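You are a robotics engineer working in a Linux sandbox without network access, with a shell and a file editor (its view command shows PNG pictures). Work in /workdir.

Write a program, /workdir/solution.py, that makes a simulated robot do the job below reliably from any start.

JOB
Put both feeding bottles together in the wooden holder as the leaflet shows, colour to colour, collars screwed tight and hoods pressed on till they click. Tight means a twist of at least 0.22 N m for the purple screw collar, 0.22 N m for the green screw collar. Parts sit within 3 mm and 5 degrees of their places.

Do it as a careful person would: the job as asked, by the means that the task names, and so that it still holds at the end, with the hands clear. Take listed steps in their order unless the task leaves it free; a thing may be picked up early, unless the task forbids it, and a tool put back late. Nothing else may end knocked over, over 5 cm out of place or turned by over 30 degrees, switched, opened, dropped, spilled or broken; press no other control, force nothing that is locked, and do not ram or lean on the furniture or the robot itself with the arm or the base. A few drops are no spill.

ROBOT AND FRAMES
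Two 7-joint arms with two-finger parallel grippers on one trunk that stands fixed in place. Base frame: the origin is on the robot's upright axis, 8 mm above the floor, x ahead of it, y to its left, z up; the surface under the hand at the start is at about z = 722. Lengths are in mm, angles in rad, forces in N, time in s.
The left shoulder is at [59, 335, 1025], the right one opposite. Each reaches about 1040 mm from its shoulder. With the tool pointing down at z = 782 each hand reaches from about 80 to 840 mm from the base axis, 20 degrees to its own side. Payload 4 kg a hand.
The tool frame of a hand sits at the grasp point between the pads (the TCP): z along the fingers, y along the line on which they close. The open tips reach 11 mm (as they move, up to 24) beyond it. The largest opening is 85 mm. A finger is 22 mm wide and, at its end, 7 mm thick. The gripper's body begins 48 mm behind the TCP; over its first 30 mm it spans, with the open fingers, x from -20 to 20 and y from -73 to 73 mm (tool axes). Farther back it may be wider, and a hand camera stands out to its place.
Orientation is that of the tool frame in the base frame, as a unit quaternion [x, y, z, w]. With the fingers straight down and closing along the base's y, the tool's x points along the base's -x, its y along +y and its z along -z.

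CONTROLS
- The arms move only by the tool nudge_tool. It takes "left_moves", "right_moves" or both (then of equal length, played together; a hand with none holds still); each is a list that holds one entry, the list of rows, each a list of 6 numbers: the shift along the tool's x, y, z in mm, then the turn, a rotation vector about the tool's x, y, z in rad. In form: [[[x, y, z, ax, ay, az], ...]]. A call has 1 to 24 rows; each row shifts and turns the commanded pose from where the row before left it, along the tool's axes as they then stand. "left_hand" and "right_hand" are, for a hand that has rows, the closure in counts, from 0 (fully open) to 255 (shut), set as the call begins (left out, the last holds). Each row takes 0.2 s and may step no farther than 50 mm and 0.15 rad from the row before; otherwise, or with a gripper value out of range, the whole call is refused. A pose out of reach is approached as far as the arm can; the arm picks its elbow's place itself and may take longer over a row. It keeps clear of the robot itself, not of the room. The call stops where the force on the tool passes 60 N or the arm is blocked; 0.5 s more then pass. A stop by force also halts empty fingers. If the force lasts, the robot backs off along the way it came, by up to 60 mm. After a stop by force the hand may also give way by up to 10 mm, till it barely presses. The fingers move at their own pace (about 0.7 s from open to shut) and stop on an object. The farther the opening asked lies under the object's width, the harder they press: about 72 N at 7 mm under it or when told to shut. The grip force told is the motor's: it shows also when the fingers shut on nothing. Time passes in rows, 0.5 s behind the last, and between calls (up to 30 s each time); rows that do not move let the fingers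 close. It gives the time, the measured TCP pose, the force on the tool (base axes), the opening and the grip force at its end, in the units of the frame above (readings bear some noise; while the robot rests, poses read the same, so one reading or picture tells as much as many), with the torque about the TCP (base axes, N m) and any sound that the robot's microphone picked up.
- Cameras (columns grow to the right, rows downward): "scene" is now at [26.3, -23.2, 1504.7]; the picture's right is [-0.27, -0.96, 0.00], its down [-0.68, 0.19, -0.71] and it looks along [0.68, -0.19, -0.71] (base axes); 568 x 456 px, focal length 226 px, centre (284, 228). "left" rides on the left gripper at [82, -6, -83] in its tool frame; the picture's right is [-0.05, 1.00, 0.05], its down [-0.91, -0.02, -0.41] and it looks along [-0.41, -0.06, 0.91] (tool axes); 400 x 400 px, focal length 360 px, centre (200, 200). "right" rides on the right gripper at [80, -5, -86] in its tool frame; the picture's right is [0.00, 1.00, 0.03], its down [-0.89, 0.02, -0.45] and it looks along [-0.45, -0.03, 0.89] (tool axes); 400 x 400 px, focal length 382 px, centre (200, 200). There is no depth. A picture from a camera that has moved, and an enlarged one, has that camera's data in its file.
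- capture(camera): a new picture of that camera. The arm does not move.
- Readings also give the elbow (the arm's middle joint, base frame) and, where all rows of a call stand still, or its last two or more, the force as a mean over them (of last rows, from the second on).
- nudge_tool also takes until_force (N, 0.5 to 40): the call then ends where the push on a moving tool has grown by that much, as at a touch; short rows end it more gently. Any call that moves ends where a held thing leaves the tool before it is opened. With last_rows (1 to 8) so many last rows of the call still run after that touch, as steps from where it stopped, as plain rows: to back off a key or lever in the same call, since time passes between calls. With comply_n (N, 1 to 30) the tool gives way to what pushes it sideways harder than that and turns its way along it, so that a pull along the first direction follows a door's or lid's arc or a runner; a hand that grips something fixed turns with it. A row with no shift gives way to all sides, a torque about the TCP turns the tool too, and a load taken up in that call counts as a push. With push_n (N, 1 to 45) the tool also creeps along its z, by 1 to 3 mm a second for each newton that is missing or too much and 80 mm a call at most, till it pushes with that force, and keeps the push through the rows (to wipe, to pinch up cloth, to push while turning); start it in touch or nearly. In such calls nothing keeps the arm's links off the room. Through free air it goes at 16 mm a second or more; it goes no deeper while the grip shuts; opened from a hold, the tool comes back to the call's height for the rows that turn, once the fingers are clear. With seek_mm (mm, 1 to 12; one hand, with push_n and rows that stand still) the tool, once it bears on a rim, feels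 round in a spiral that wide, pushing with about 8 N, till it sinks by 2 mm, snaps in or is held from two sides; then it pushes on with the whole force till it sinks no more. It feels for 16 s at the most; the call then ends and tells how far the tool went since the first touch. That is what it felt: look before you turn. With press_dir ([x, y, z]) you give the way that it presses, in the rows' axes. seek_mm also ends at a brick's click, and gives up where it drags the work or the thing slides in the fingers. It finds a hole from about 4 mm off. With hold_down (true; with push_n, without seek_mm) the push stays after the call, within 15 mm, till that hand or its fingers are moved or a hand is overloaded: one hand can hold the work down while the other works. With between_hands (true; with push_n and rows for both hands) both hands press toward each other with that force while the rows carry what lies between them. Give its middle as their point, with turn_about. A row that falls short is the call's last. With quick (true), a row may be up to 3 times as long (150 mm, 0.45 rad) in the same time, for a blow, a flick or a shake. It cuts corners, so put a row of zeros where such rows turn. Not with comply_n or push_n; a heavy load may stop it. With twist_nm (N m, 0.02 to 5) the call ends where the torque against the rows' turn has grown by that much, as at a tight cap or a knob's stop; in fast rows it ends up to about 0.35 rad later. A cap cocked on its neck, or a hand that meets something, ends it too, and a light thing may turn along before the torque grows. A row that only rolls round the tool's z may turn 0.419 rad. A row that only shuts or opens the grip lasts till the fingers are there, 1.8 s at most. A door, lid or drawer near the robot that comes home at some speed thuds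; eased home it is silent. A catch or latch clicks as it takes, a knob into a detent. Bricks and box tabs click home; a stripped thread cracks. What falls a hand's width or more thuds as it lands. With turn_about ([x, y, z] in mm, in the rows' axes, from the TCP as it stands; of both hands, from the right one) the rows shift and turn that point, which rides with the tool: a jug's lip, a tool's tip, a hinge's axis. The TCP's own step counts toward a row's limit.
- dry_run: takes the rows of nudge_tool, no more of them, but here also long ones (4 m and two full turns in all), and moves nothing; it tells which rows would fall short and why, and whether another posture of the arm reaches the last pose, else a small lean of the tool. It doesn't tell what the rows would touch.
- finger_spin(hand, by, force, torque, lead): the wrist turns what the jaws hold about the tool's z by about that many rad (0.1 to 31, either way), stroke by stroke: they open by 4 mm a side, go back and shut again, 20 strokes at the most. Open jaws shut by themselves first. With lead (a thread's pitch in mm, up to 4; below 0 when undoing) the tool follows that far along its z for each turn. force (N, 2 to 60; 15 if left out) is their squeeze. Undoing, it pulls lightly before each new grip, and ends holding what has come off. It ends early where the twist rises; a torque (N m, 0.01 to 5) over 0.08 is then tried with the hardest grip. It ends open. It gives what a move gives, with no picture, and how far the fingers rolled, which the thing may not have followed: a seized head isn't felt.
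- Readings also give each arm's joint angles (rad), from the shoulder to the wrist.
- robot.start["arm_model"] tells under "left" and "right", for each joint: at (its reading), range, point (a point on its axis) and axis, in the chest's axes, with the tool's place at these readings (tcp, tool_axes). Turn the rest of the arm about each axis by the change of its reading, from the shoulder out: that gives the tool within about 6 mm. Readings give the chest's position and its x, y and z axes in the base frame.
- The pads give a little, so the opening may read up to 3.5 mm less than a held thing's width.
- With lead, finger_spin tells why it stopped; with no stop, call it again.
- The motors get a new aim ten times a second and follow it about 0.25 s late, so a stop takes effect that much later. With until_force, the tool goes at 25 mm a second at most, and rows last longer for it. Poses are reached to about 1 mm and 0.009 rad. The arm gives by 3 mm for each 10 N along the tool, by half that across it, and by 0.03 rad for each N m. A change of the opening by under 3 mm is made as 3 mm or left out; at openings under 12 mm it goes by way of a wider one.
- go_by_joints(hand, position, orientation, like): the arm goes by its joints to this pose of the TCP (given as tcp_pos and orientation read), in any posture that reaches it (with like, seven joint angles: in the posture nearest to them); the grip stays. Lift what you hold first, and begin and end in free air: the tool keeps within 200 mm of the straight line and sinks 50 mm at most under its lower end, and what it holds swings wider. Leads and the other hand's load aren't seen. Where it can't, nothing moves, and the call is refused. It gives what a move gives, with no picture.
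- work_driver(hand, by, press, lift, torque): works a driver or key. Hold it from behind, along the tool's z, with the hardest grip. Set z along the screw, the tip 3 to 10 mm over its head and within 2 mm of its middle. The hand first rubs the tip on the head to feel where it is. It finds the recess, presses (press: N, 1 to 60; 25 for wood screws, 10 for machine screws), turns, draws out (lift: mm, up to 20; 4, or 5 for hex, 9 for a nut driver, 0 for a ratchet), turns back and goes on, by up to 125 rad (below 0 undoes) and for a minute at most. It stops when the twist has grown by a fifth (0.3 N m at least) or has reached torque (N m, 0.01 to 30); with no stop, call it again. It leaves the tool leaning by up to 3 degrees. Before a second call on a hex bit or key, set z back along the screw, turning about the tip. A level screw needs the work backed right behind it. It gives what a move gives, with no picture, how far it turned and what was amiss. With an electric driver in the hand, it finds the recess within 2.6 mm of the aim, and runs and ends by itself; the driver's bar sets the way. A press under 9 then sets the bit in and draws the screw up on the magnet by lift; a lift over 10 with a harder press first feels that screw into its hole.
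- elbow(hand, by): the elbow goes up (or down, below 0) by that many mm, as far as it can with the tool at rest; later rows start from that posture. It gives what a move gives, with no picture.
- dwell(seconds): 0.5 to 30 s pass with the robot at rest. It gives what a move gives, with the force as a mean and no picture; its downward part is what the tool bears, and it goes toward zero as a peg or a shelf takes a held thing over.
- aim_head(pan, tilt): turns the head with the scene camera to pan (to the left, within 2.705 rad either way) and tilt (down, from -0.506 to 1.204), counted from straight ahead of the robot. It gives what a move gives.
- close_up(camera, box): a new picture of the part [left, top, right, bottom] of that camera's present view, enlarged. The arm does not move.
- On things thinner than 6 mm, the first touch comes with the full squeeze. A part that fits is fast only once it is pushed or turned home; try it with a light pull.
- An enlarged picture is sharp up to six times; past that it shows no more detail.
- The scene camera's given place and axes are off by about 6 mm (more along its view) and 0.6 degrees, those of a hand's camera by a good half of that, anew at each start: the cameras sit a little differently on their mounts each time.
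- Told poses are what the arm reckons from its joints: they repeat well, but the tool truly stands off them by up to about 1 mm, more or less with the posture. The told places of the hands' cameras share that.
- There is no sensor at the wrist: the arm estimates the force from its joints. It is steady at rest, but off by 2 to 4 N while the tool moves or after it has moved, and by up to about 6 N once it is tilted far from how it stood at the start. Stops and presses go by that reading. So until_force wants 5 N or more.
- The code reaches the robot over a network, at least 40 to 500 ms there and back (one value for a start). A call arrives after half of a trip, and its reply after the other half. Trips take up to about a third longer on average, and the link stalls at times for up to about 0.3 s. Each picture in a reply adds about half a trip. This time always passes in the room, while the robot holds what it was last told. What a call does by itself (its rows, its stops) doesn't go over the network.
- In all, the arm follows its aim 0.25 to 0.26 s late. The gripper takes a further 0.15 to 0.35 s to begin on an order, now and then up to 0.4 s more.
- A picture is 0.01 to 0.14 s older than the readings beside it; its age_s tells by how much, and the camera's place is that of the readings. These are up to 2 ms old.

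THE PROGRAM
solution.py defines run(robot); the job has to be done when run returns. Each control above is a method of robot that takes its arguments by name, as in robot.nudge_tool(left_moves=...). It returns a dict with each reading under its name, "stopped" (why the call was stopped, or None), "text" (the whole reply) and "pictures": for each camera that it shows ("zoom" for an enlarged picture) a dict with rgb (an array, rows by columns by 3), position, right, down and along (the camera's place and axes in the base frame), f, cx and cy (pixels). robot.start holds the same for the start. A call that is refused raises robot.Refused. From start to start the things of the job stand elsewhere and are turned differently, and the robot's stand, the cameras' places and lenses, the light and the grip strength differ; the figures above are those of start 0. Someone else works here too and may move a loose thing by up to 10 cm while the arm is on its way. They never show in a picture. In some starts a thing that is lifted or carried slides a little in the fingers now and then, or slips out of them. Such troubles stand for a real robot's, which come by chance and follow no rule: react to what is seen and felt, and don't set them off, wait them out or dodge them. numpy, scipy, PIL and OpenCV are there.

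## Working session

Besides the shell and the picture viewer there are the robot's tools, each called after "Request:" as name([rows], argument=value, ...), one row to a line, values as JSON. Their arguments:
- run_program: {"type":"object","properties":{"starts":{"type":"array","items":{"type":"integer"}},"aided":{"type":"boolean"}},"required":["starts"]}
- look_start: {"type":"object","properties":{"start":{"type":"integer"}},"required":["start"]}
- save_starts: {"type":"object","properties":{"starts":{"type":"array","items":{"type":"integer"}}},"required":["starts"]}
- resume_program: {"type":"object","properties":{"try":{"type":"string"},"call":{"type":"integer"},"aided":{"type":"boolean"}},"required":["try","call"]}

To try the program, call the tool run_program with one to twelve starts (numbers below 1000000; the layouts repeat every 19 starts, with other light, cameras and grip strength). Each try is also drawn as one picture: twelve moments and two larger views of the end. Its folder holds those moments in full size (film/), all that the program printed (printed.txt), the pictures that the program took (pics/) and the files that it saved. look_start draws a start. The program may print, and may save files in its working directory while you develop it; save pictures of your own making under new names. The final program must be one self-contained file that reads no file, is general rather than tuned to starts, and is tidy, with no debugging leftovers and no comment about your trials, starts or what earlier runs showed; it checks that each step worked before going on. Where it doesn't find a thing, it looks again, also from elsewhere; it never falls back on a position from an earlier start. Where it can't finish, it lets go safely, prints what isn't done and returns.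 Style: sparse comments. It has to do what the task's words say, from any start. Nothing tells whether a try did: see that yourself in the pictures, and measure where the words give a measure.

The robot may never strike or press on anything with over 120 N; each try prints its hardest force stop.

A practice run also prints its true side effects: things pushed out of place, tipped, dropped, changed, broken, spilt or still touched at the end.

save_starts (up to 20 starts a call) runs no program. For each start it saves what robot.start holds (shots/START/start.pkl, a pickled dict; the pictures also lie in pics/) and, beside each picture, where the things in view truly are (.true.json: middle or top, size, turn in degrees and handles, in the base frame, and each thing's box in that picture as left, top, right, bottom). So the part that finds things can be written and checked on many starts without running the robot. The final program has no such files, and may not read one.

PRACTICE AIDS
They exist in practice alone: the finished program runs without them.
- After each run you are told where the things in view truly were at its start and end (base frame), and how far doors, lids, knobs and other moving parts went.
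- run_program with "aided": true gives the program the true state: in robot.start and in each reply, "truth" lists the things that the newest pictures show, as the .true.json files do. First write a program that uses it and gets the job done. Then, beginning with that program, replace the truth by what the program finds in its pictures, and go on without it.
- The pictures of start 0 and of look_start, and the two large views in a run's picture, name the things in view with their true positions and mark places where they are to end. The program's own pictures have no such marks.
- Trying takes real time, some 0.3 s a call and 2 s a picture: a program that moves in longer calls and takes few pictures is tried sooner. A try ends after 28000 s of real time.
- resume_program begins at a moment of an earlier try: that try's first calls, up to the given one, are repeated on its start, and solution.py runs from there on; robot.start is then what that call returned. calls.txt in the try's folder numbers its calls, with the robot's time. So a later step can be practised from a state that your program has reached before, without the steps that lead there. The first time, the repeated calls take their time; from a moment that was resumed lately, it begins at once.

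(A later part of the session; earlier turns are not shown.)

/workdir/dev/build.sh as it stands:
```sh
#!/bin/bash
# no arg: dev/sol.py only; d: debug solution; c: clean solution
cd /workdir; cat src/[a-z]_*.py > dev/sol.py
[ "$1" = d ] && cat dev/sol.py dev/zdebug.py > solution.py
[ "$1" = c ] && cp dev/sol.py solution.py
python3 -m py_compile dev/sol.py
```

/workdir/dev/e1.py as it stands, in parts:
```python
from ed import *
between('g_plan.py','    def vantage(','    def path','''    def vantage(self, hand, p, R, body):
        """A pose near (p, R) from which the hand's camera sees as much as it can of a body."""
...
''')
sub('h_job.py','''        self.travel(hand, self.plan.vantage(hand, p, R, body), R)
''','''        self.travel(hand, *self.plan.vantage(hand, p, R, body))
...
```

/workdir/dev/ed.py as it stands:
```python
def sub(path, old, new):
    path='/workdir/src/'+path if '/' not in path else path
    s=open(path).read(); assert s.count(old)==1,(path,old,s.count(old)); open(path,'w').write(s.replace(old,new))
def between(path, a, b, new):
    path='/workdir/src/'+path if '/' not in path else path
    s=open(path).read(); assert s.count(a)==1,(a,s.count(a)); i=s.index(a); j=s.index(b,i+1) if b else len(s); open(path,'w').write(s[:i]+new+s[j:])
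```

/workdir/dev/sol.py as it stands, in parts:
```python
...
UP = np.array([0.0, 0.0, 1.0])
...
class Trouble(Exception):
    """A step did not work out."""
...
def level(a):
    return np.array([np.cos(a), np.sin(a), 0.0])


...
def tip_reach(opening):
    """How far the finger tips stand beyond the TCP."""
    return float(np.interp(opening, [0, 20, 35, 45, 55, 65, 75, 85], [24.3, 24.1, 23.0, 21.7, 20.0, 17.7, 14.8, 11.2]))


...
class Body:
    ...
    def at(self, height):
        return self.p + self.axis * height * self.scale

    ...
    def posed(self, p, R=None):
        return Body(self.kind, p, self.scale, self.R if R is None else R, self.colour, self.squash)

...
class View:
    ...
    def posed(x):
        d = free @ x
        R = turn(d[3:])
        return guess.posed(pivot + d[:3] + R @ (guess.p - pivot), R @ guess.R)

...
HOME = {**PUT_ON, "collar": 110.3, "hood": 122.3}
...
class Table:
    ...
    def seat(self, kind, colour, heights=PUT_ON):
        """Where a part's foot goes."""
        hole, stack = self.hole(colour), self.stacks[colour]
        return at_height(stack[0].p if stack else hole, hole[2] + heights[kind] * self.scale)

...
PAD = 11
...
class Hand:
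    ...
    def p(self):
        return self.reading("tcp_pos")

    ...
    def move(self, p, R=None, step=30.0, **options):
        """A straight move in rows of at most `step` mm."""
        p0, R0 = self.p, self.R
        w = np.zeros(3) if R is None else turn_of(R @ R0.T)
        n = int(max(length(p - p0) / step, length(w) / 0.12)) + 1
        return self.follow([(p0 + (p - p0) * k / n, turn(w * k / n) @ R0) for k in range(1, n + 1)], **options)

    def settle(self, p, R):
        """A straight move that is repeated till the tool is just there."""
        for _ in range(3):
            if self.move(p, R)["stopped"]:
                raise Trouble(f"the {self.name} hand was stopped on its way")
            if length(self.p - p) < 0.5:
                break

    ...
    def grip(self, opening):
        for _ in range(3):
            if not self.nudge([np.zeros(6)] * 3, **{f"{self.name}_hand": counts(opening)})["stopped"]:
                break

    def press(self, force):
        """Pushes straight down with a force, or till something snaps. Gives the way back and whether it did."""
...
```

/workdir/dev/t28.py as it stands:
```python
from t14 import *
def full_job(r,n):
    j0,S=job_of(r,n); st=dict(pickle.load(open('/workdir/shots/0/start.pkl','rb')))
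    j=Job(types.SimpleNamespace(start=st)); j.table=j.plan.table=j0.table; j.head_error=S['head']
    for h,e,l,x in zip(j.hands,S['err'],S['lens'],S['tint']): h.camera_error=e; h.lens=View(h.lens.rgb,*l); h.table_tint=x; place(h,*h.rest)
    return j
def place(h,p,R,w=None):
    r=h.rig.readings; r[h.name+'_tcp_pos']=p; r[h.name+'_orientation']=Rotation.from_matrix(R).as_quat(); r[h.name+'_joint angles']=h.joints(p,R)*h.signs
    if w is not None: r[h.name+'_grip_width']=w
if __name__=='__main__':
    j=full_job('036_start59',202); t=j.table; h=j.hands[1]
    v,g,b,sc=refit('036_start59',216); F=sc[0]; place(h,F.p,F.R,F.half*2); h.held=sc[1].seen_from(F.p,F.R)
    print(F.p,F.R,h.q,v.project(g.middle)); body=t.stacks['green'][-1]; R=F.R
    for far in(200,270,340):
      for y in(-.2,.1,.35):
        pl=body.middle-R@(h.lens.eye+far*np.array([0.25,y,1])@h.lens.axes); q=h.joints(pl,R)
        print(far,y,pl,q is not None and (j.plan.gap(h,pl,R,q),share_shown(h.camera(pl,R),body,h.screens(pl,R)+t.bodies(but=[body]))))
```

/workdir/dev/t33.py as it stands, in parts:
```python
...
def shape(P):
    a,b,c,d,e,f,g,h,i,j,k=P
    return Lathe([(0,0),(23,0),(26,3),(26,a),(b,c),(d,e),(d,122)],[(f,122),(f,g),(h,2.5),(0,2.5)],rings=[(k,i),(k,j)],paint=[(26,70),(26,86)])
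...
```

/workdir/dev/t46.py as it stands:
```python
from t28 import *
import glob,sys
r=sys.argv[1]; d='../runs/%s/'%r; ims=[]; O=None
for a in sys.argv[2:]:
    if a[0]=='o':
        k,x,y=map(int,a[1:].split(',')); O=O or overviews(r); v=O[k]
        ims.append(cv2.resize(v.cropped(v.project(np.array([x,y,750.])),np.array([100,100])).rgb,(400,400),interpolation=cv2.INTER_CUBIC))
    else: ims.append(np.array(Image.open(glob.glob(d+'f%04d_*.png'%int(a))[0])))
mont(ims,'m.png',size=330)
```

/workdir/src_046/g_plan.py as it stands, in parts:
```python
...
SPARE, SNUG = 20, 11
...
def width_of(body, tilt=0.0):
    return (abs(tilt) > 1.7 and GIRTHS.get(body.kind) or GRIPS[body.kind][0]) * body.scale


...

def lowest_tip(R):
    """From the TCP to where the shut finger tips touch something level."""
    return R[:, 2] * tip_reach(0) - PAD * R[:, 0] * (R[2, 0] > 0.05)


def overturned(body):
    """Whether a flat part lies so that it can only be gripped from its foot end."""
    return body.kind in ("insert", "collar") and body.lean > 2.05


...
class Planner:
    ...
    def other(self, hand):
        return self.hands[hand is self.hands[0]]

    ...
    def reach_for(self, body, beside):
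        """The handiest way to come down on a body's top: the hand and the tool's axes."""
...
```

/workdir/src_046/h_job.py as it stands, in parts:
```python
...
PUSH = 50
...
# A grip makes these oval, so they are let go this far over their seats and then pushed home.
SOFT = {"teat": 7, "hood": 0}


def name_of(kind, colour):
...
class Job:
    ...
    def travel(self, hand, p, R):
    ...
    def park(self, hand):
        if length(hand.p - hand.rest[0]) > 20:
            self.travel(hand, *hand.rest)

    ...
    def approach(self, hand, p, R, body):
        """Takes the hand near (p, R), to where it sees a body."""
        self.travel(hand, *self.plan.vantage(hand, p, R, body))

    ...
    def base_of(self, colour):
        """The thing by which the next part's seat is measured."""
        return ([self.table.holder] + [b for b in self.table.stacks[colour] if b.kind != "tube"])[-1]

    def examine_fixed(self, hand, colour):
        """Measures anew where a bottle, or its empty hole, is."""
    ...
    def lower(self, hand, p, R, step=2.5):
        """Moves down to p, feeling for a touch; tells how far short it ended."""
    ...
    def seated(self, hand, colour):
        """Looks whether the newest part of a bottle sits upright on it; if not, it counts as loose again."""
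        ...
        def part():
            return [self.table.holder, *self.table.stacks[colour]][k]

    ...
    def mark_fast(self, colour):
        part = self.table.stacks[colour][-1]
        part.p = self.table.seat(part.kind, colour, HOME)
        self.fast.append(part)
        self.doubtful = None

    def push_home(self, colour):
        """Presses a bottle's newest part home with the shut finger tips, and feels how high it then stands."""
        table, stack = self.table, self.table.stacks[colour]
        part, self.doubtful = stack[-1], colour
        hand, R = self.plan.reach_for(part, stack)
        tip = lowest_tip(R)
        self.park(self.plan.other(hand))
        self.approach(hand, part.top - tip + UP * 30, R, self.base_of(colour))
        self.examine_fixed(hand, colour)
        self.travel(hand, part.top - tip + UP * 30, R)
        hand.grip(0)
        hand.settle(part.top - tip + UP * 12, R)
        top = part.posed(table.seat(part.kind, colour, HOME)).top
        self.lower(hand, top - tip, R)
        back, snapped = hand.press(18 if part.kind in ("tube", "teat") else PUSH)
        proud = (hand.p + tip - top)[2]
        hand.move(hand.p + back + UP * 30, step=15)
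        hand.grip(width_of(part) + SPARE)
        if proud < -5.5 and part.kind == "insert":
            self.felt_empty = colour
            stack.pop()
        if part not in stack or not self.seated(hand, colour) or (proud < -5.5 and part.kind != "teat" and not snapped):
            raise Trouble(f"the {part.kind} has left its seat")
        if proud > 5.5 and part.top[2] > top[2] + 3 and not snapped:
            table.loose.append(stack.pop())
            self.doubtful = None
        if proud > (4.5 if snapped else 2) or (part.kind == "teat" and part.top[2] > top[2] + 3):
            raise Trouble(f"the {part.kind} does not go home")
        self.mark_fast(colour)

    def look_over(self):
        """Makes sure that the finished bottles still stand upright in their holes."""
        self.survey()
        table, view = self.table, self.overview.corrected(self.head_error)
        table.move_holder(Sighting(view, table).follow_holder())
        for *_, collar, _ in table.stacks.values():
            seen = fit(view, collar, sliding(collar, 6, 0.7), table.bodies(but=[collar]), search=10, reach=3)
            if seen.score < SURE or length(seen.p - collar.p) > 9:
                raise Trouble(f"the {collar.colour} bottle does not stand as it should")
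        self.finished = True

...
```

View /workdir/runs/047_start227/film.png

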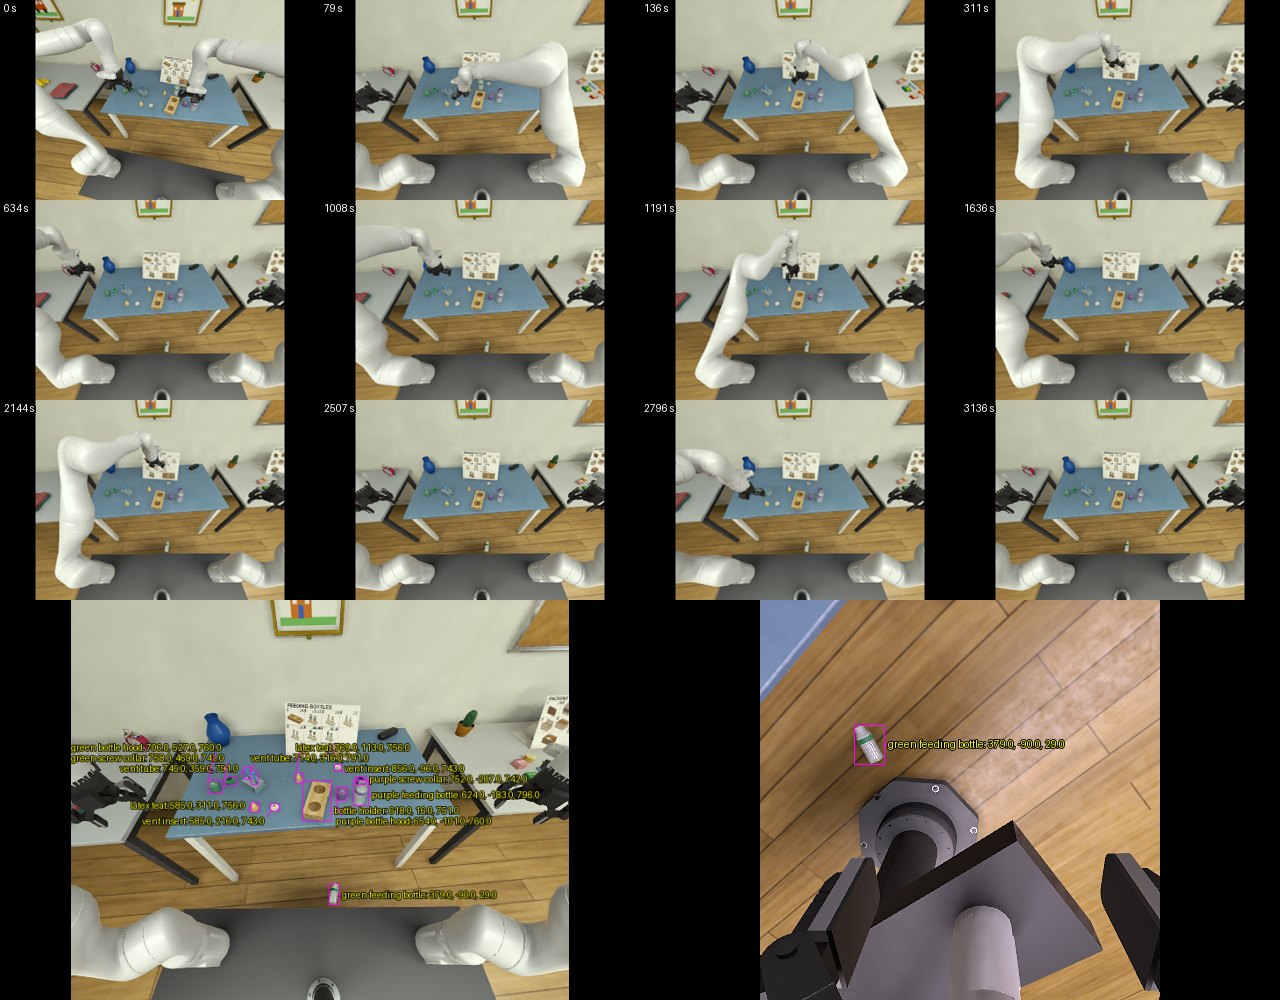

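```bash
cd /workdir/dev; grep -n "TROUBLE" ../runs/047_start226/log.txt | cut -c1-110 | head -16; ./l2 047_start226 300 520 | grep -v "ov ->" | cut -c1-150 | head -90
```

```text
97:116 TROUBLE in put_on injected drop
160:225 TROUBLE in put_on injected drop
204:301 TROUBLE in put_on injected drop
223:334 TROUBLE in put_on the right hand has no clear way
244:365 TROUBLE in put_on the right hand has no clear way
295:460 TROUBLE in push_home the teat does not go home
314:486 TROUBLE in push_home the teat does not go home
331:508 TROUBLE in push_home the teat does not go home
348:532 TROUBLE in push_home the teat does not go home
365:556 TROUBLE in push_home the teat does not go home
382:579 TROUBLE in push_home the teat does not go home
399:602 TROUBLE in push_home the teat does not go home
416:626 TROUBLE in push_home the teat does not go home
443:663 TROUBLE in put_on injected drop
488:735 TROUBLE in push_home the teat does not go home
516:776 TROUBLE in put_on injected drop
300 INJECT drop tube/[556 -83.6 799]^1.32
301 TROUBLE in put_on injected drop
313 fit insert 0.63 p [648 -419 855] lean 0.001 E[-0.14, 0.23, -0.61]), 0)
313 pick right tube/[500 -130 740]^1.53 0.00 1.40
317 fit tube 0.86 p [501 -130 740] lean 1.532 E[0.36, -0.14, 0.02]), 88)
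320 lower -> short 1.2 off [0.13 -0.16] F [0.1 1.8 -1.5]
321 fit tube 0.85 p [501 -130 739] lean 1.533 E[0.3 , -0.23, -0.21]), 88)
325 grip -> right asked 7.5 got 14.0 F 65
326 put_on right green
333 fit insert 0.81 p [649 -419 856] lean 0.001 E[0.53, 0.22, -0.22]), 0)
334 fit tube 0.92 p [573 -319 889] lean 0.306 E[0.22, 0.41, -1.5 ]), 17)
334 TROUBLE in put_on the right hand has no clear way
335 put_aside right
338 lower -> short 0.2 off [-0.1 -0.7] F [-0.8 1.5 -2.5]
350 fit insert 0.64 p [648 -419 856] lean 0.003 E[-0.16, 0.04, -0.15]), 0)
350 pick right tube/[519 -105 740]^1.53 6.28 1.40
355 fit tube 0.91 p [519 -106 739] lean 1.535 E[0.03, -0.36, -0.89]), 88)
358 lower -> short -0.2 off [-0.15 -0.16] F [0.7 -0.4 -0.2]
359 fit tube 0.89 p [519 -106 739] lean 1.533 E[0.25, -0.23, -0.63]), 88)
361 grip -> right asked 7.5 got 14.0 F 65
362 put_on right green
364 fit insert 0.79 p [649 -419 856] lean 0.001 E[0.67, 0.01, -0.27]), 0)
365 fit tube 0.92 p [571 -320 890] lean 0.309 E[0.9 , -0.47, -1.62]), 17)
365 TROUBLE in put_on the right hand has no clear way
366 put_aside right
369 lower -> short 0.6 off [-0.3 -1.1] F [-0.7 1.5 -0.4]
381 fit insert 0.62 p [649 -419 856] lean 0.003 E[0.1 , 0.05, -0.21]), 0)
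381 pick left tube/[516 -99.8 740]^1.53 6.28 1.40
383 grip -> left asked 34.5 got 34.5 F 1
386 fit tube 0.84 p [517 -98.79 739] lean 1.542 E[0.57, 1.65, -0.65]), 88)
388 lower -> short -0.7 off [-0.17 -0.17] F [-1.7 -1.4 0.3]
389 fit tube 0.71 p [517 -98.44 739] lean 1.533 E[0.65, 1.95, -1. ]), 88)
393 grip -> left asked 7.5 got 14.5 F 63
394 put_on left green
401 fit insert 0.69 p [649 -420 855] lean 0.001 E[0.11, -0.17, -0.52]), 0)
402 fit tube 0.78 p [523 -400 841] lean 0.002 E[0.91, -0.2 , -1.52]), 0)
411 lower -> short 0.0 off [-1.17 -0.68] F [-3.8 1.4 3.6]
414 fit tube 0.68 p [650 -419 787] lean 0.005 E[1.2 , 0.29, -0.97]), 0)
414 pick right teat/[549 106 736]^0.00 1.31 0
421 fit teat 0.78 p [549 106 735] lean 0.001 E[-0.17, 0.11, 0.01]), 0)
425 lower -> short -0.6 off [-0.03 0.99] F [0.2 -0.9 -2.2]
426 fit teat 0.75 p [550 105 735] lean 0.001 E[0.01, -0.34, -0.59]), 0)
429 grip -> right asked 19.6 got 21.6 F 14
430 put_on right purple
437 fit insert 0.74 p [656 -321 855] lean 0.000 E[-0.72, 0.22, -0.57]), 0)
438 fit teat 0.78 p [625 -321 907] lean 0.023 E[0.22, 0.53, -0.7 ]), 0)
443 lower -> short 0.0 off [-0.17 -0.85] F [-0.4 0.4 0.5]
446 fit teat 0.73 p [656 -322 872] lean 0.014 E[-0.86, -0.3 , -1.24]), 1)
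446 push_home purple
448 fit teat 0.72 p [656 -322 872] lean 0.001 E[-0.34, -0.21, -1. ]), 1)
449 grip -> right asked 0.0 got 0.0 F 70
453 > right touch 8 [657, -321, 942] [1.3, 1.7, -0.2]
454 > right touch 4 [657, -321, 942] [2.3, 1.6, -1.0]
454 lower -> short 7.9 off [0.63 0.61] F [2.3 1.6 -1. ]
457 press -> ((16.1), False, ([659, -321, 938]), ([0.6, 1.1, 16.1]), 'tip 174')
460 fit teat 0.85 p [656 -322 870] lean 0.066 E[-0.3 , 0.08, -1.4 ]), 4)
460 TROUBLE in push_home the teat does not go home
472 fit teat 0.84 p [656 -322 870] lean 0.066 E[-0.23, -0.02, -1.59]), 4)
472 push_home purple
474 fit teat 0.63 p [656 -322 870] lean 0.000 E[-1.43, -0.62, -1.49]), 4)
475 grip -> right asked 0.0 got 0.0 F 77
479 > right touch 7 [657, -322, 939] [0.5, 0.4, 0.1]
480 > right touch 3 [656, -322, 939] [-0.2, 1.3, 0.9]
480 lower -> short 5.7 off [0.14 0.42] F [-0.2 1.3 0.9]
483 press -> ((18.3), False, ([660, -322, 936]), ([1.4, 1.9, 18.6]), 'tip 172')
486 fit teat 0.59 p [655 -323 869 ] lean 0.050 E[-3.33, -0.45, -0.85]), 10)
486 TROUBLE in push_home the teat does not go home
498 fit teat 0.57 p [655 -322 868] lean 0.011 E[-4.46, -0.96, -1.25]), 10)
498 push_home purple
500 fit teat 0.55 p [655 -322 868] lean 0.000 E[-4.03, -0.92, -1.42]), 10)
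501 grip -> right asked 0.0 got 0.0 F 78
503 lower -> short 3.8 off [1.03 0.52] F [1.2 -0.4 3.2]
505 press -> ((14.0), False, ([659, -322, 935]), ([-1.8, 0.8, 18.6]), 'tip 171')
508 fit teat 0.56 p [656 -323 868] lean 0.030 E[-4.03, -0.63, -0.39]), 12)
508 TROUBLE in push_home the teat does not go home
520 fit teat 0.59 p [656 -322 868] lean 0.029 E[-4.08, -0.72, -0.66]), 12)
520 push_home purple
```

```bash
cd /workdir/dev; ./l2 047_start226 520 776 | grep  "press\|fit teat\|lower\|pick\|put_on" | cut -c1-130 | awk '!/fit teat/ || NR%1==0' | tail -62; python3 t46.py 047_start226 437 446 460 486 532 650 735 760
```

```text
522 fit teat 0.53 p [656 -322 868] lean 0.000 E[-4.62, -0.9 , -0.78]), 12)
527 lower -> short 2.5 off [0.42 -0.09] F [-1.5 0.8 3.1]
529 press -> ((13.3), False, ([659, -323 , 936 ]), ([-1.1, 2.7, 20. ]), 'tip 172')
532 fit teat 0.54 p [656 -323 868] lean 0.020 E[-3.98, 0.07, -0.04]), 12)
544 fit teat 0.51 p [657 -323 869] lean 0.027 E[-3.41, 0.03, 0.54]), 12)
546 fit teat 0.53 p [656 -322 869] lean 0.000 E[-4.58, 0.17, 0.41]), 12)
551 lower -> short 2.6 off [-0.22 0.33] F [1.3 0.4 2.2]
553 press -> ((13.4), False, ([658, -322, 936 ]), ([-0.5, 1.3, 17.9]), 'tip 172')
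556 fit teat 0.54 p [657 -322 868] lean 0.017 E[-3.57, -0.04, -0.05]), 12)
568 fit teat 0.55 p [656 -322 868] lean 0.026 E[-3.59, 0.12, 0.13]), 12)
570 fit teat 0.51 p [657 -322 868] lean 0.000 E[-3.88, 0.07, 0.09]), 12)
574 lower -> short 2.2 off [0.08 0.13] F [0.8 1.2 3. ]
576 press -> ((14.9), False, ([659, -322, 936]), ([-1. , 2.5, 21.8]), 'tip 172')
579 fit teat 0.52 p [656 -323 868] lean 0.031 E[-3.63, 0.18, 0.13]), 12)
591 fit teat 0.55 p [656 -322 868] lean 0.015 E[-3.82, 0.06, 0.08]), 12)
593 fit teat 0.53 p [657 -322 868] lean 0.000 E[-3.74, 0.04, 0.12]), 12)
597 lower -> short 2.4 off [0.34 0.06] F [0.1 1.3 2.6]
599 press -> ((14.4), False, ([660, -322, 936 ]), ([-1. , 1.2, 19.5]), 'tip 172')
602 fit teat 0.58 p [656 -322 868 ] lean 0.034 E[-2.58, 0.25, -0.14]), 11)
614 fit teat 0.59 p [656 -323 868] lean 0.043 E[-2.5 , -0.1 , -0.15]), 11)
616 fit teat 0.54 p [656 -322 868] lean 0.001 E[-3.16, 0.16, -0.26]), 11)
621 lower -> short 2.3 off [0.57 0.44] F [1.4 2.3 0.9]
623 press -> ((13.8), False, ([659, -321, 935]), ([-0.7, 1.1, 18.8]), 'tip 171')
626 fit teat 0.57 p [656 -322 868] lean 0.006 E[-3.02, 0.08, -0.01]), 11)
638 fit teat 0.59 p [656 -322 868] lean 0.037 E[-2.41, 0.35, 0.13]), 11)
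640 fit teat 0.56 p [656 -322 868] lean 0.001 E[-3.17, 0.13, -0.03]), 11)
643 lower -> short 2.4 off [0.38 0.67] F [0.7 0.9 0.9]
645 press -> ((13.5), False, ([659, -322, 935]), ([-1.9, 0.4, 17.3]), 'tip 171')
648 fit teat 0.52 p [655 -323 864] lean 0.031 E[-3.51, 0.37, -4.01]), 11)
648 pick right teat/[500 -204 736]^0.00 0.26 0
652 fit teat 0.74 p [499 -205 735] lean 0.001 E[-0.23, 0.47, -0.23]), 0)
655 lower -> short -0.3 off [0.32 -0.36] F [1.2 2. -0.3]
656 fit teat 0.78 p [499 -205 735] lean 0.002 E[-0.16, 0.6 , -0.58]), 0)
661 put_on right green
663 TROUBLE in put_on injected drop
675 pick right teat/[545 -262 753]^1.88 0.00 1.90
678 fit teat 0.77 p [545 -263 752] lean 1.870 E[-1.24, -0.41, -1.06]), 107)
680 lower -> short 0.7 off [-0.39 -0.2 ] F [1.6 2.9 -1.8]
681 fit teat 0.75 p [545 -263 752] lean 1.875 E[-1.08, -0.42, -1.1 ]), 107)
688 fit teat 0.69 p [539 -79.28 793] lean 1.873 E[-0.1 , -0.34, 0.02]), 106)
692 lower -> short 0.4 off [0.34 0.07] F [0.6 3. -0.1]
694 pick right teat/[539 -79.9 753]^1.88 6.28 1.40
697 fit teat 0.78 p [538 -80.03 752] lean 1.836 E[-1.01, -0.08, -0.47]), 106)
699 lower -> short -0.2 off [-1.03 -0.1 ] F [0.4 1.6 -2.8]
700 fit teat 0.77 p [538 -80.01 752] lean 1.874 E[-1.47, 0.01, -1.12]), 106)
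705 put_on right green
712 fit teat 0.66 p [647 -419 907] lean 0.033 E[0.25, 0.48, -0.83]), 3)
715 lower -> short 1.0 off [0.17 -0.11] F [1. 3.1 -0.5]
718 fit teat 0.80 p [649 -420 873] lean 0.005 E[1.08, -0.48, -0.67]), 1)
723 fit teat 0.76 p [648 -420 873] lean 0.001 E[-0.62, -0.07, -0.68]), 1)
729 lower -> short 8.0 off [-0.17 0.15] F [1.1 1.9 -0.3]
732 press -> ((18.7), False, ([651, -420, 936]), ([1.3, 2.1, 15.6]), 'tip 172')
735 fit teat 0.89 p [647 -419 868] lean 0.154 E[-0.38, 0.82, -1.2 ]), 9)
747 fit teat 0.75 p [646 -419 867] lean 0.125 E[-1.4 , 0.73, -2.74]), 9)
749 fit teat 0.55 p [647 -419 867] lean 0.000 E[-3.54, 1.36, -2.53]), 9)
754 lower -> short 3.4 off [0.55 -0.86] F [0.9 0.3 3.2]
756 press -> ((14.2), False, ([650, -420, 935]), ([0.4, 3.5, 19.6]), 'tip 171')
759 fit teat 0.58 p [649 -419 867] lean 0.041 E[-3.06, 1.14, -0.88]), 12)
759 pick right collar/purple[539 -444 736]^0.00 5.76 0
767 lower -> short -0.2 off [-0.48 0.19] F [2.3 1.7 -1.4]
773 put_on right purple
776 TROUBLE in put_on injected dropTraceback (most recent call last):
  File "/workdir/dev/t46.py", line 8, in <module>
    else: ims.append(np.array(Image.open(glob.glob(d+'f%04d_*.png'%int(a))[0])))
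                                         ~~~~~~~~~~~~~~~~~~~~~~~~~~~~~~~~~^^^
IndexError: list index out of range
```

View /workdir/m.png

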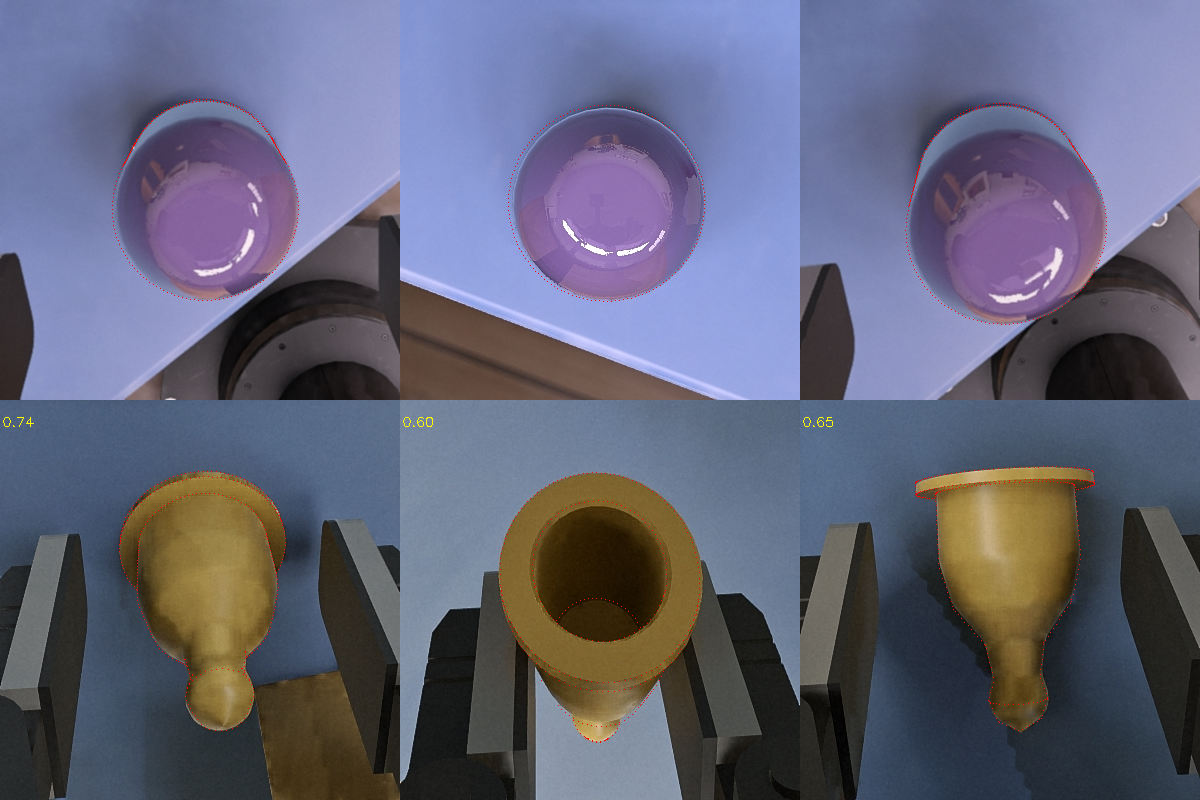

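```bash
cd /workdir/dev; python3 t46.py 047_start226 437 446 460 532 735 759; grep -n "teat\|insert\|tube" ../src/b_shapes.py | head; sed -n '/^SHAPES/,/^}/p' ../src/b_shapes.py | head -30
```

```text
129:    "insert": Lathe([(4.6, 0), (13.5, 0), (14.5, 1), (14.5, 8), (17.8, 8), (17.8, 10), (11.2, 10), (11.2, 19),
131:    "tube": Lathe([(2, 0), (3.2, 0), (4.2, 2), (4.2, 90), (7.5, 90), (7.5, 99), (6.5, 100)], [(2, 100)]),
132:    "teat": Lathe([(12, 0), (17.8, 0), (17.8, 2.2), (13.9, 2.2), (13.8, 16), (11.3, 24), (5.5, 31), (4.3, 37),
SHAPES = {
    "holder": Block((190, 86, 36), pitch=51, bore=27.2, floor=10),
    "stand": Block((90, 60, 36), pitch=25, bore=5.7, floor=6),
    "bottle": Lathe([(0, 0), (23, 0), (26, 3), (26, 90), (17, 108), (17, 122)],
                    [(15.4, 122), (15.4, 108), (24.4, 2.5), (0, 2.5)],
                    rings=[(26, 70), (26, 86)], paint=[(26, 70), (26, 86)]),
    "insert": Lathe([(4.6, 0), (13.5, 0), (14.5, 1), (14.5, 8), (17.8, 8), (17.8, 10), (11.2, 10), (11.2, 19),
                     (10, 20)], [(6.2, 20), (4.6, 18.4)]),
    "tube": Lathe([(2, 0), (3.2, 0), (4.2, 2), (4.2, 90), (7.5, 90), (7.5, 99), (6.5, 100)], [(2, 100)]),
    "teat": Lathe([(12, 0), (17.8, 0), (17.8, 2.2), (13.9, 2.2), (13.8, 16), (11.3, 24), (5.5, 31), (4.3, 37),
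                   (5.5, 40.5), (4, 44), (0, 46)], [(0, 30), (10, 22)]),
    "collar": Lathe([(19.5, 0), (23.6, 0), (23.6, 12), (21.2, 12), (21.2, 18), (20.2, 19)],
                    [(14.2, 19), (14.2, 16.5), (19.5, 16.5)]),
    "hood": Lathe([(22, 0), (24, 0), (24, 37), (14, 52), (10, 53.6), (0, 54)], [(0, 52), (22, 36)],
                  rings=[(24, 4)]),
}
```

View /workdir/m.png

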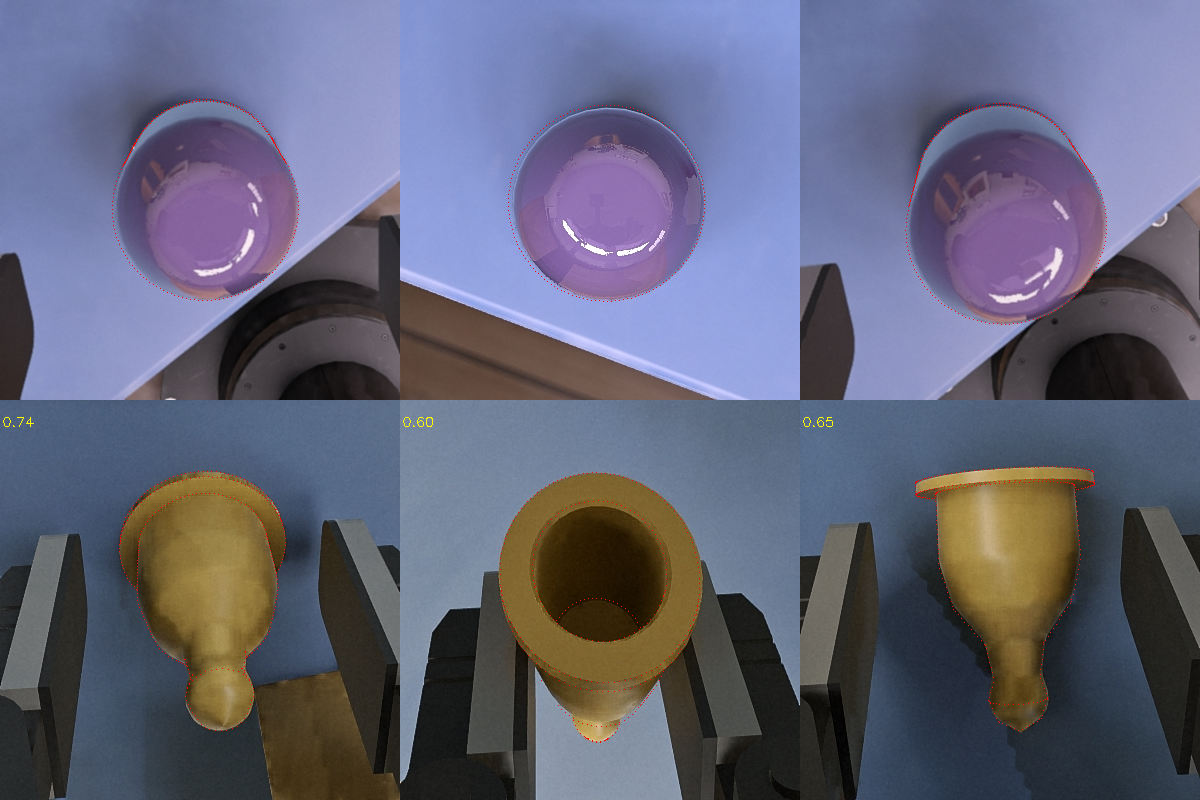

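```bash
cd /workdir/dev; cat t46.py mont.py; ls -la ../m.png m.png ../m2.png
```

```text
from t28 import *
import glob,sys
r=sys.argv[1]; d='../runs/%s/'%r; ims=[]; O=None
for a in sys.argv[2:]:
    if a[0]=='o':
        k,x,y=map(int,a[1:].split(',')); O=O or overviews(r); v=O[k]
        ims.append(cv2.resize(v.cropped(v.project(np.array([x,y,750.])),np.array([100,100])).rgb,(400,400),interpolation=cv2.INTER_CUBIC))
    else: ims.append(np.array(Image.open(glob.glob(d+'f%04d_*.png'%int(a))[0])))
mont(ims,'m.png',size=330)
import sys,numpy as np
from PIL import Image, ImageDraw
def mont(files,out='/workdir/m.png',cols=4,size=400):
    ims=[]
    for f in files:
        im=Image.open(f).convert('RGB') if isinstance(f,str) else Image.fromarray(f)
        im.thumbnail((size,size)) if max(im.size)>size else None
        if isinstance(f,str): ImageDraw.Draw(im).text((2,2),f.split('/')[-1][:-4],fill=(255,255,0))
        ims.append(im)
    w=max(i.width for i in ims);h=max(i.height for i in ims)
    M=Image.new('RGB',(w*min(cols,len(ims)),h*((len(ims)+cols-1)//cols)))
    for k,i in enumerate(ims): M.paste(i,(k%cols*w,k//cols*h))
    M.save(out)
if __name__=='__main__': mont(sys.argv[3:],cols=int(sys.argv[1]),size=int(sys.argv[2]))
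-rw-r--r-- 1 agent agent 1133660 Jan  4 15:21 ../m.png
-rw-r--r-- 1 agent agent 1277681 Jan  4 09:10 ../m2.png
-rw-r--r-- 1 agent agent  896715 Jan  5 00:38 m.png
```

View /workdir/dev/m.png

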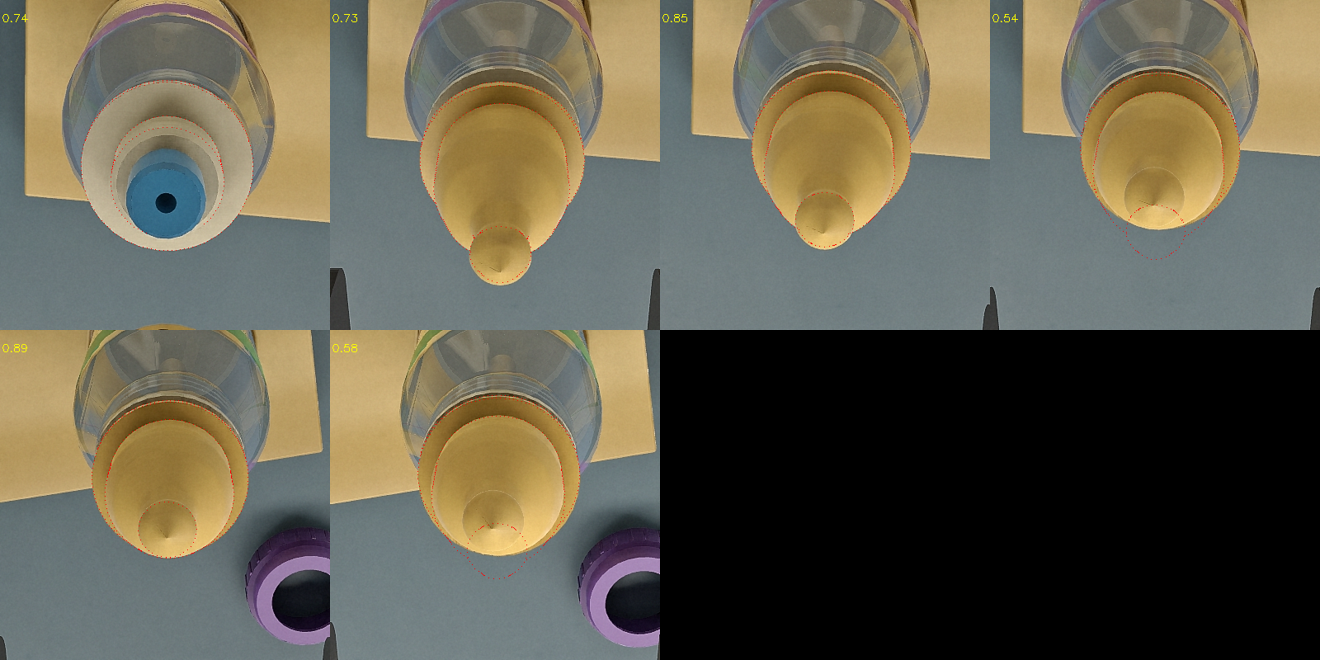

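```bash
cd /workdir/dev; cat > /tmp/e.py <<'E'
from ed import *
f='h_job.py'
between(f,'    def push_home(self, colour):','    def look_over(self):','''    def push_home(self, colour):
        """Presses a bottle's newest part home with the finger tips, a teat by its flange, and feels how it stands."""
        table, stack = self.table, self.table.stacks[colour]
        part, self.doubtful = stack[-1], colour
        hand, R = self.plan.reach_for(part, stack)
        opening, ledge = (width_of(part) + 2.7, FLANGE) if part.kind == "teat" else (0, part.shape.height)
        tip = lowest_tip(R, opening)
        self.park(self.plan.other(hand))
        self.approach(hand, part.top - tip + UP * 30, R, self.base_of(colour))
        self.examine_fixed(hand, colour)
        self.travel(hand, part.top - tip + UP * 30, R)
        hand.grip(opening)
        hand.settle(part.top - tip + UP * (12 - opening), R)
        home = part.posed(table.seat(part.kind, colour, HOME))
        gently = self.lower(hand, home.at(ledge) - tip, R) < 1.5 and part.kind == "teat" or part.kind == "tube"
        back, snapped = hand.press(18 if gently else PUSH)
        proud = (hand.p + tip - home.at(ledge))[2]
        hand.move(hand.p + back + UP * (30 + opening), step=15)
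        hand.grip(width_of(part) + SPARE)
        if proud < -5.5 and part.kind == "insert":
            self.felt_empty = colour
            stack.pop()
        if part not in stack or not self.seated(hand, colour) or (proud < -5.5 and not snapped):
            raise Trouble(f"the {part.kind} has left its seat")
        if proud > 5.5 and part.p[2] > home.p[2] + 3 and not snapped:
            table.loose.append(stack.pop())
            self.doubtful = None
        if proud > (4.5 if snapped else 2):
            raise Trouble(f"the {part.kind} does not go home")
        self.mark_fast(colour)

''')
sub(f,'''SOFT = {"teat": 7, "hood": 0}
''','''SOFT = {"teat": 7, "hood": 0}
FLANGE = 2.2
''')
between('g_plan.py','def lowest_tip(R):','def overturned','''def lowest_tip(R, opening=0.0):
    """From the TCP to between the points where the finger tips touch something level."""
    return R[:, 2] * tip_reach(opening) - PAD * R[:, 0] * (R[2, 0] > 0.05)


''')
E
PYTHONPATH=. python3 /tmp/e.py && ./build.sh; cat resume.sh zresume.py 2>/dev/null; ls ../runs/047_start226/state*
```

```text
#!/bin/bash
cd /workdir; dev/build.sh d; printf "RESUME='/workdir/runs/%s/state%04d.pkl'\n" $1 $2 >> solution.py; cat dev/zresume.py >> solution.py; [ -n "$3" ] && cat $3 >> solution.py; true
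S=pickle.load(open(RESUME,'rb'))
def init(self,robot):
    import types
    G['job']=self; G['n']=int(RESUME[-8:-4]); st=dict(pickle.load(open('/workdir/shots/0/start.pkl','rb')))
    _init(self,types.SimpleNamespace(start=st)); self.rig.robot=robot; self.rig.call('dwell',seconds=.5)
    B=lambda x:x and Body(*x); t=self.table
    for h,e,l in zip(self.hands,S['err'],S['lens']): h.camera_error=e; h.lens=View(h.lens.rgb,*l)
    self.head_error=S['head']; t.tint=S['top']; t.z=S['z']; t.scale=S['scale']; t.rim=S['rim']; t.holder=B(S['holder']); t.stand=B(S['stand'])
    t.loose=[B(b) for b in S['loose']]; t.stacks={c:[B(b) for b in s] for c,s in S['stacks'].items()}
    f=np.unpackbits(S['clutter'])[:CELLS[...,0].size].reshape(CELLS.shape[:3])>0; t.clutter=ndimage.distance_transform_edt(~f)*CELL-CELL/2
    self.marks=[0,0]; self.fast=[t.stacks[c][i] for c,i in S['fast']]
    for h,x in zip(self.hands,S['tint']): h.table_tint=x
Job.__init__=init
Job.begin=lambda s:None
../runs/047_start226/state0020.pkl
../runs/047_start226/state0031.pkl
../runs/047_start226/state0080.pkl
../runs/047_start226/state0152.pkl
../runs/047_start226/state0182.pkl
../runs/047_start226/state0209.pkl
../runs/047_start226/state0264.pkl
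../runs/047_start226/state0414.pkl
../runs/047_start226/state0446.pkl
../runs/047_start226/state0648.pkl
../runs/047_start226/state0718.pkl
../runs/047_start226/state0759.pkl
```

```bash
cd /workdir; grep -n "FLANGE" src/*.py; sed -n 444,448p runs/047_start226/calls.txt | cut -c1-120; dev/resume.sh 047_start226 446; sed -i 's/self.marks=\[0,0\];/self.marks=[0,0]; self.slides_left=0;/' dev/zresume.py; dev/resume.sh 047_start226 446; tail -4 solution.py | cut -c1-150
```

```text
src/h_job.py:12:FLANGE = 2.2
src/h_job.py:643:        opening, ledge = (width_of(part) + 2.7, FLANGE) if part.kind == "teat" else (0, part.shape.height)
444 759.1 s nudge_tool
445 759.3 s close_up
446 760.6 s nudge_tool
447 760.7 s close_up
448 762.9 s nudge_tool
    self.marks=[0,0]; self.slides_left=0; self.fast=[t.stacks[c][i] for c,i in S['fast']]
    for h,x in zip(self.hands,S['tint']): h.table_tint=x
Job.__init__=init
Job.begin=lambda s:None
```

Request:
resume_program(try="047_start226", call=445, aided=true)

```text
start 226: the program ran to its end; ended at 1351 s after 347 calls; force stops 0; side effects: none; picture: runs/048_start226/film.png
truly, at the start (base frame, mm): bottle holder middle [681.0, -406.0, 754.0], turned 111.0 degrees; purple feeding bottle middle [807.0, -468.0, 795.0], turned 156.0 degrees; vent insert middle [594.0, 188.0, 746.0], turned -97.0 degrees; vent tube middle [663.0, 118.0, 790.0], turned 113.0 degrees; latex teat middle [500.0, -205.0, 758.0], turned 38.0 degrees; green feeding bottle middle [808.0, 85.0, 795.0], turned 50.0 degrees; vent insert middle [676.0, -89.0, 746.0], turned -50.0 degrees; vent tube middle [674.0, 71.0, 790.0], turned 71.0 degrees; latex teat middle [550.0, 106.0, 758.0], turned -114.0 degrees; purple screw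 collar middle [539.0, -445.0, 745.0], turned 161.0 degrees; purple bottle hood middle [604.0, 46.0, 762.0], turned -165.0 degrees; green screw collar middle [659.0, -174.0, 745.0], turned -48.0 degrees; green bottle hood middle [589.0, -551.0, 762.0], turned -108.0 degrees
truly, at the end (base frame, mm): bottle holder middle [655.0, -372.0, 754.0], turned 85.0 degrees; purple feeding bottle middle [661.0, -324.0, 805.0], turned 171.0 degrees; vent tube middle [801.0, -444.0, 742.0], turned 110.0 degrees; green feeding bottle middle [651.0, -421.0, 805.0], turned -77.0 degrees; vent tube middle [660.0, -324.0, 837.0], turned 32.0 degrees; purple screw collar middle [661.0, -324.0, 862.0], turned 137.0 degrees; purple bottle hood middle [661.0, -324.0, 890.0], turned 166.0 degrees; green screw collar middle [651.0, -421.0, 862.0], turned -134.0 degrees; green bottle hood middle [651.0, -421.0, 890.0], turned -91.0 degrees
Both bottles are put together.
real 1322 cpu 29
```

```bash
cd /workdir/dev; ./l2 048_start226 446 505 | cut -c1-140; python3 t46.py 048_start226 $(ls ../runs/048_start226/f*_insert.png ../runs/048_start226/f*_teat.png | sed 's/.*f0*\([0-9]*\)_.*/\1/' | sort -n | sed -n '2p;5p;7p;9p')
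```

```text
447 push_home purple
449 fit teat 0.71 p [656 -322 873] lean 0.001 E[-0.01, -0.18, -1.75]), 1)
454 > right touch 13 [655, -322, 899] [0.4, 1.5, 0.0]
455 > right touch 4 [656, -322, 899] [0.0, 0.6, -0.5]
455 lower -> short 8.6 off [-0.02 -0.01] F [0. 0.6 -0.5]
458 press -> ((46.5), False, ([659, -322, 890]), ([-9.8, -0.5, 48.5]), 'tip 125')
461 fit teat 0.73 p [657 -322 864] lean 0.005 E[-0.17, 0.62, -0.86]), 0)
461 pick right teat/[500 -204 736]^0.00 0.26 0
465 fit teat 0.74 p [500 -205 735] lean 0.001 E[0.08, 0.72, -0.23]), 0)
469 lower -> short -0.5 off [-0.59 -0.41] F [0.6 1.1 -3.3]
470 fit teat 0.76 p [499 -205 735] lean 0.002 E[-0.31, 0.51, -0.57]), 0)
472 grip -> right asked 19.6 got 21.2 F 16
473 put_on right green
478 fit insert 0.74 p [648 -420 855] lean 0.000 E[-0.31, -0.38, -0.41]), 0)
479 fit teat 0.80 p [628 -440 906] lean 0.022 E[-0.92, 0.35, -0.9 ]), 0)
482 lower -> short 1.8 off [0.36 0.06] F [1.2 1.7 0.6]
485 fit teat 0.74 p [647 -420 865] lean 0.014 E[-0.36, 0.64, -1.57]), 1)
485 push_home green
487 fit teat 0.72 p [647 -420 865] lean 0.001 E[-0.08, 0.5 , -1.45]), 1)
492 lower -> short 0.5 off [0.37 -0.21] F [1.4 0.8 1.1]
494 press -> ((14.4), False, ([650, -421 , 891 ]), ([-0.4, 2.5, 17. ]), 'tip 125')
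497 fit teat 0.73 p [648 -420 865] lean 0.008 E[-0.18, 0.43, -1.45]), 1)
497 pick right collar/purple[539 -444 736]^0.00 5.76 0
501 fit collar 0.65 p [538 -444 735 ] lean 0.000 E[-0.59, 0.51, -0.04]), 0)
504 lower -> short -0.7 off [0.08 0.58] F [0.6 0.6 -2.1]
505 fit collar 0.72 p [538 -444 735] lean 0.001 E[-0.52, 0.31, -0.3 ]), 0)
```

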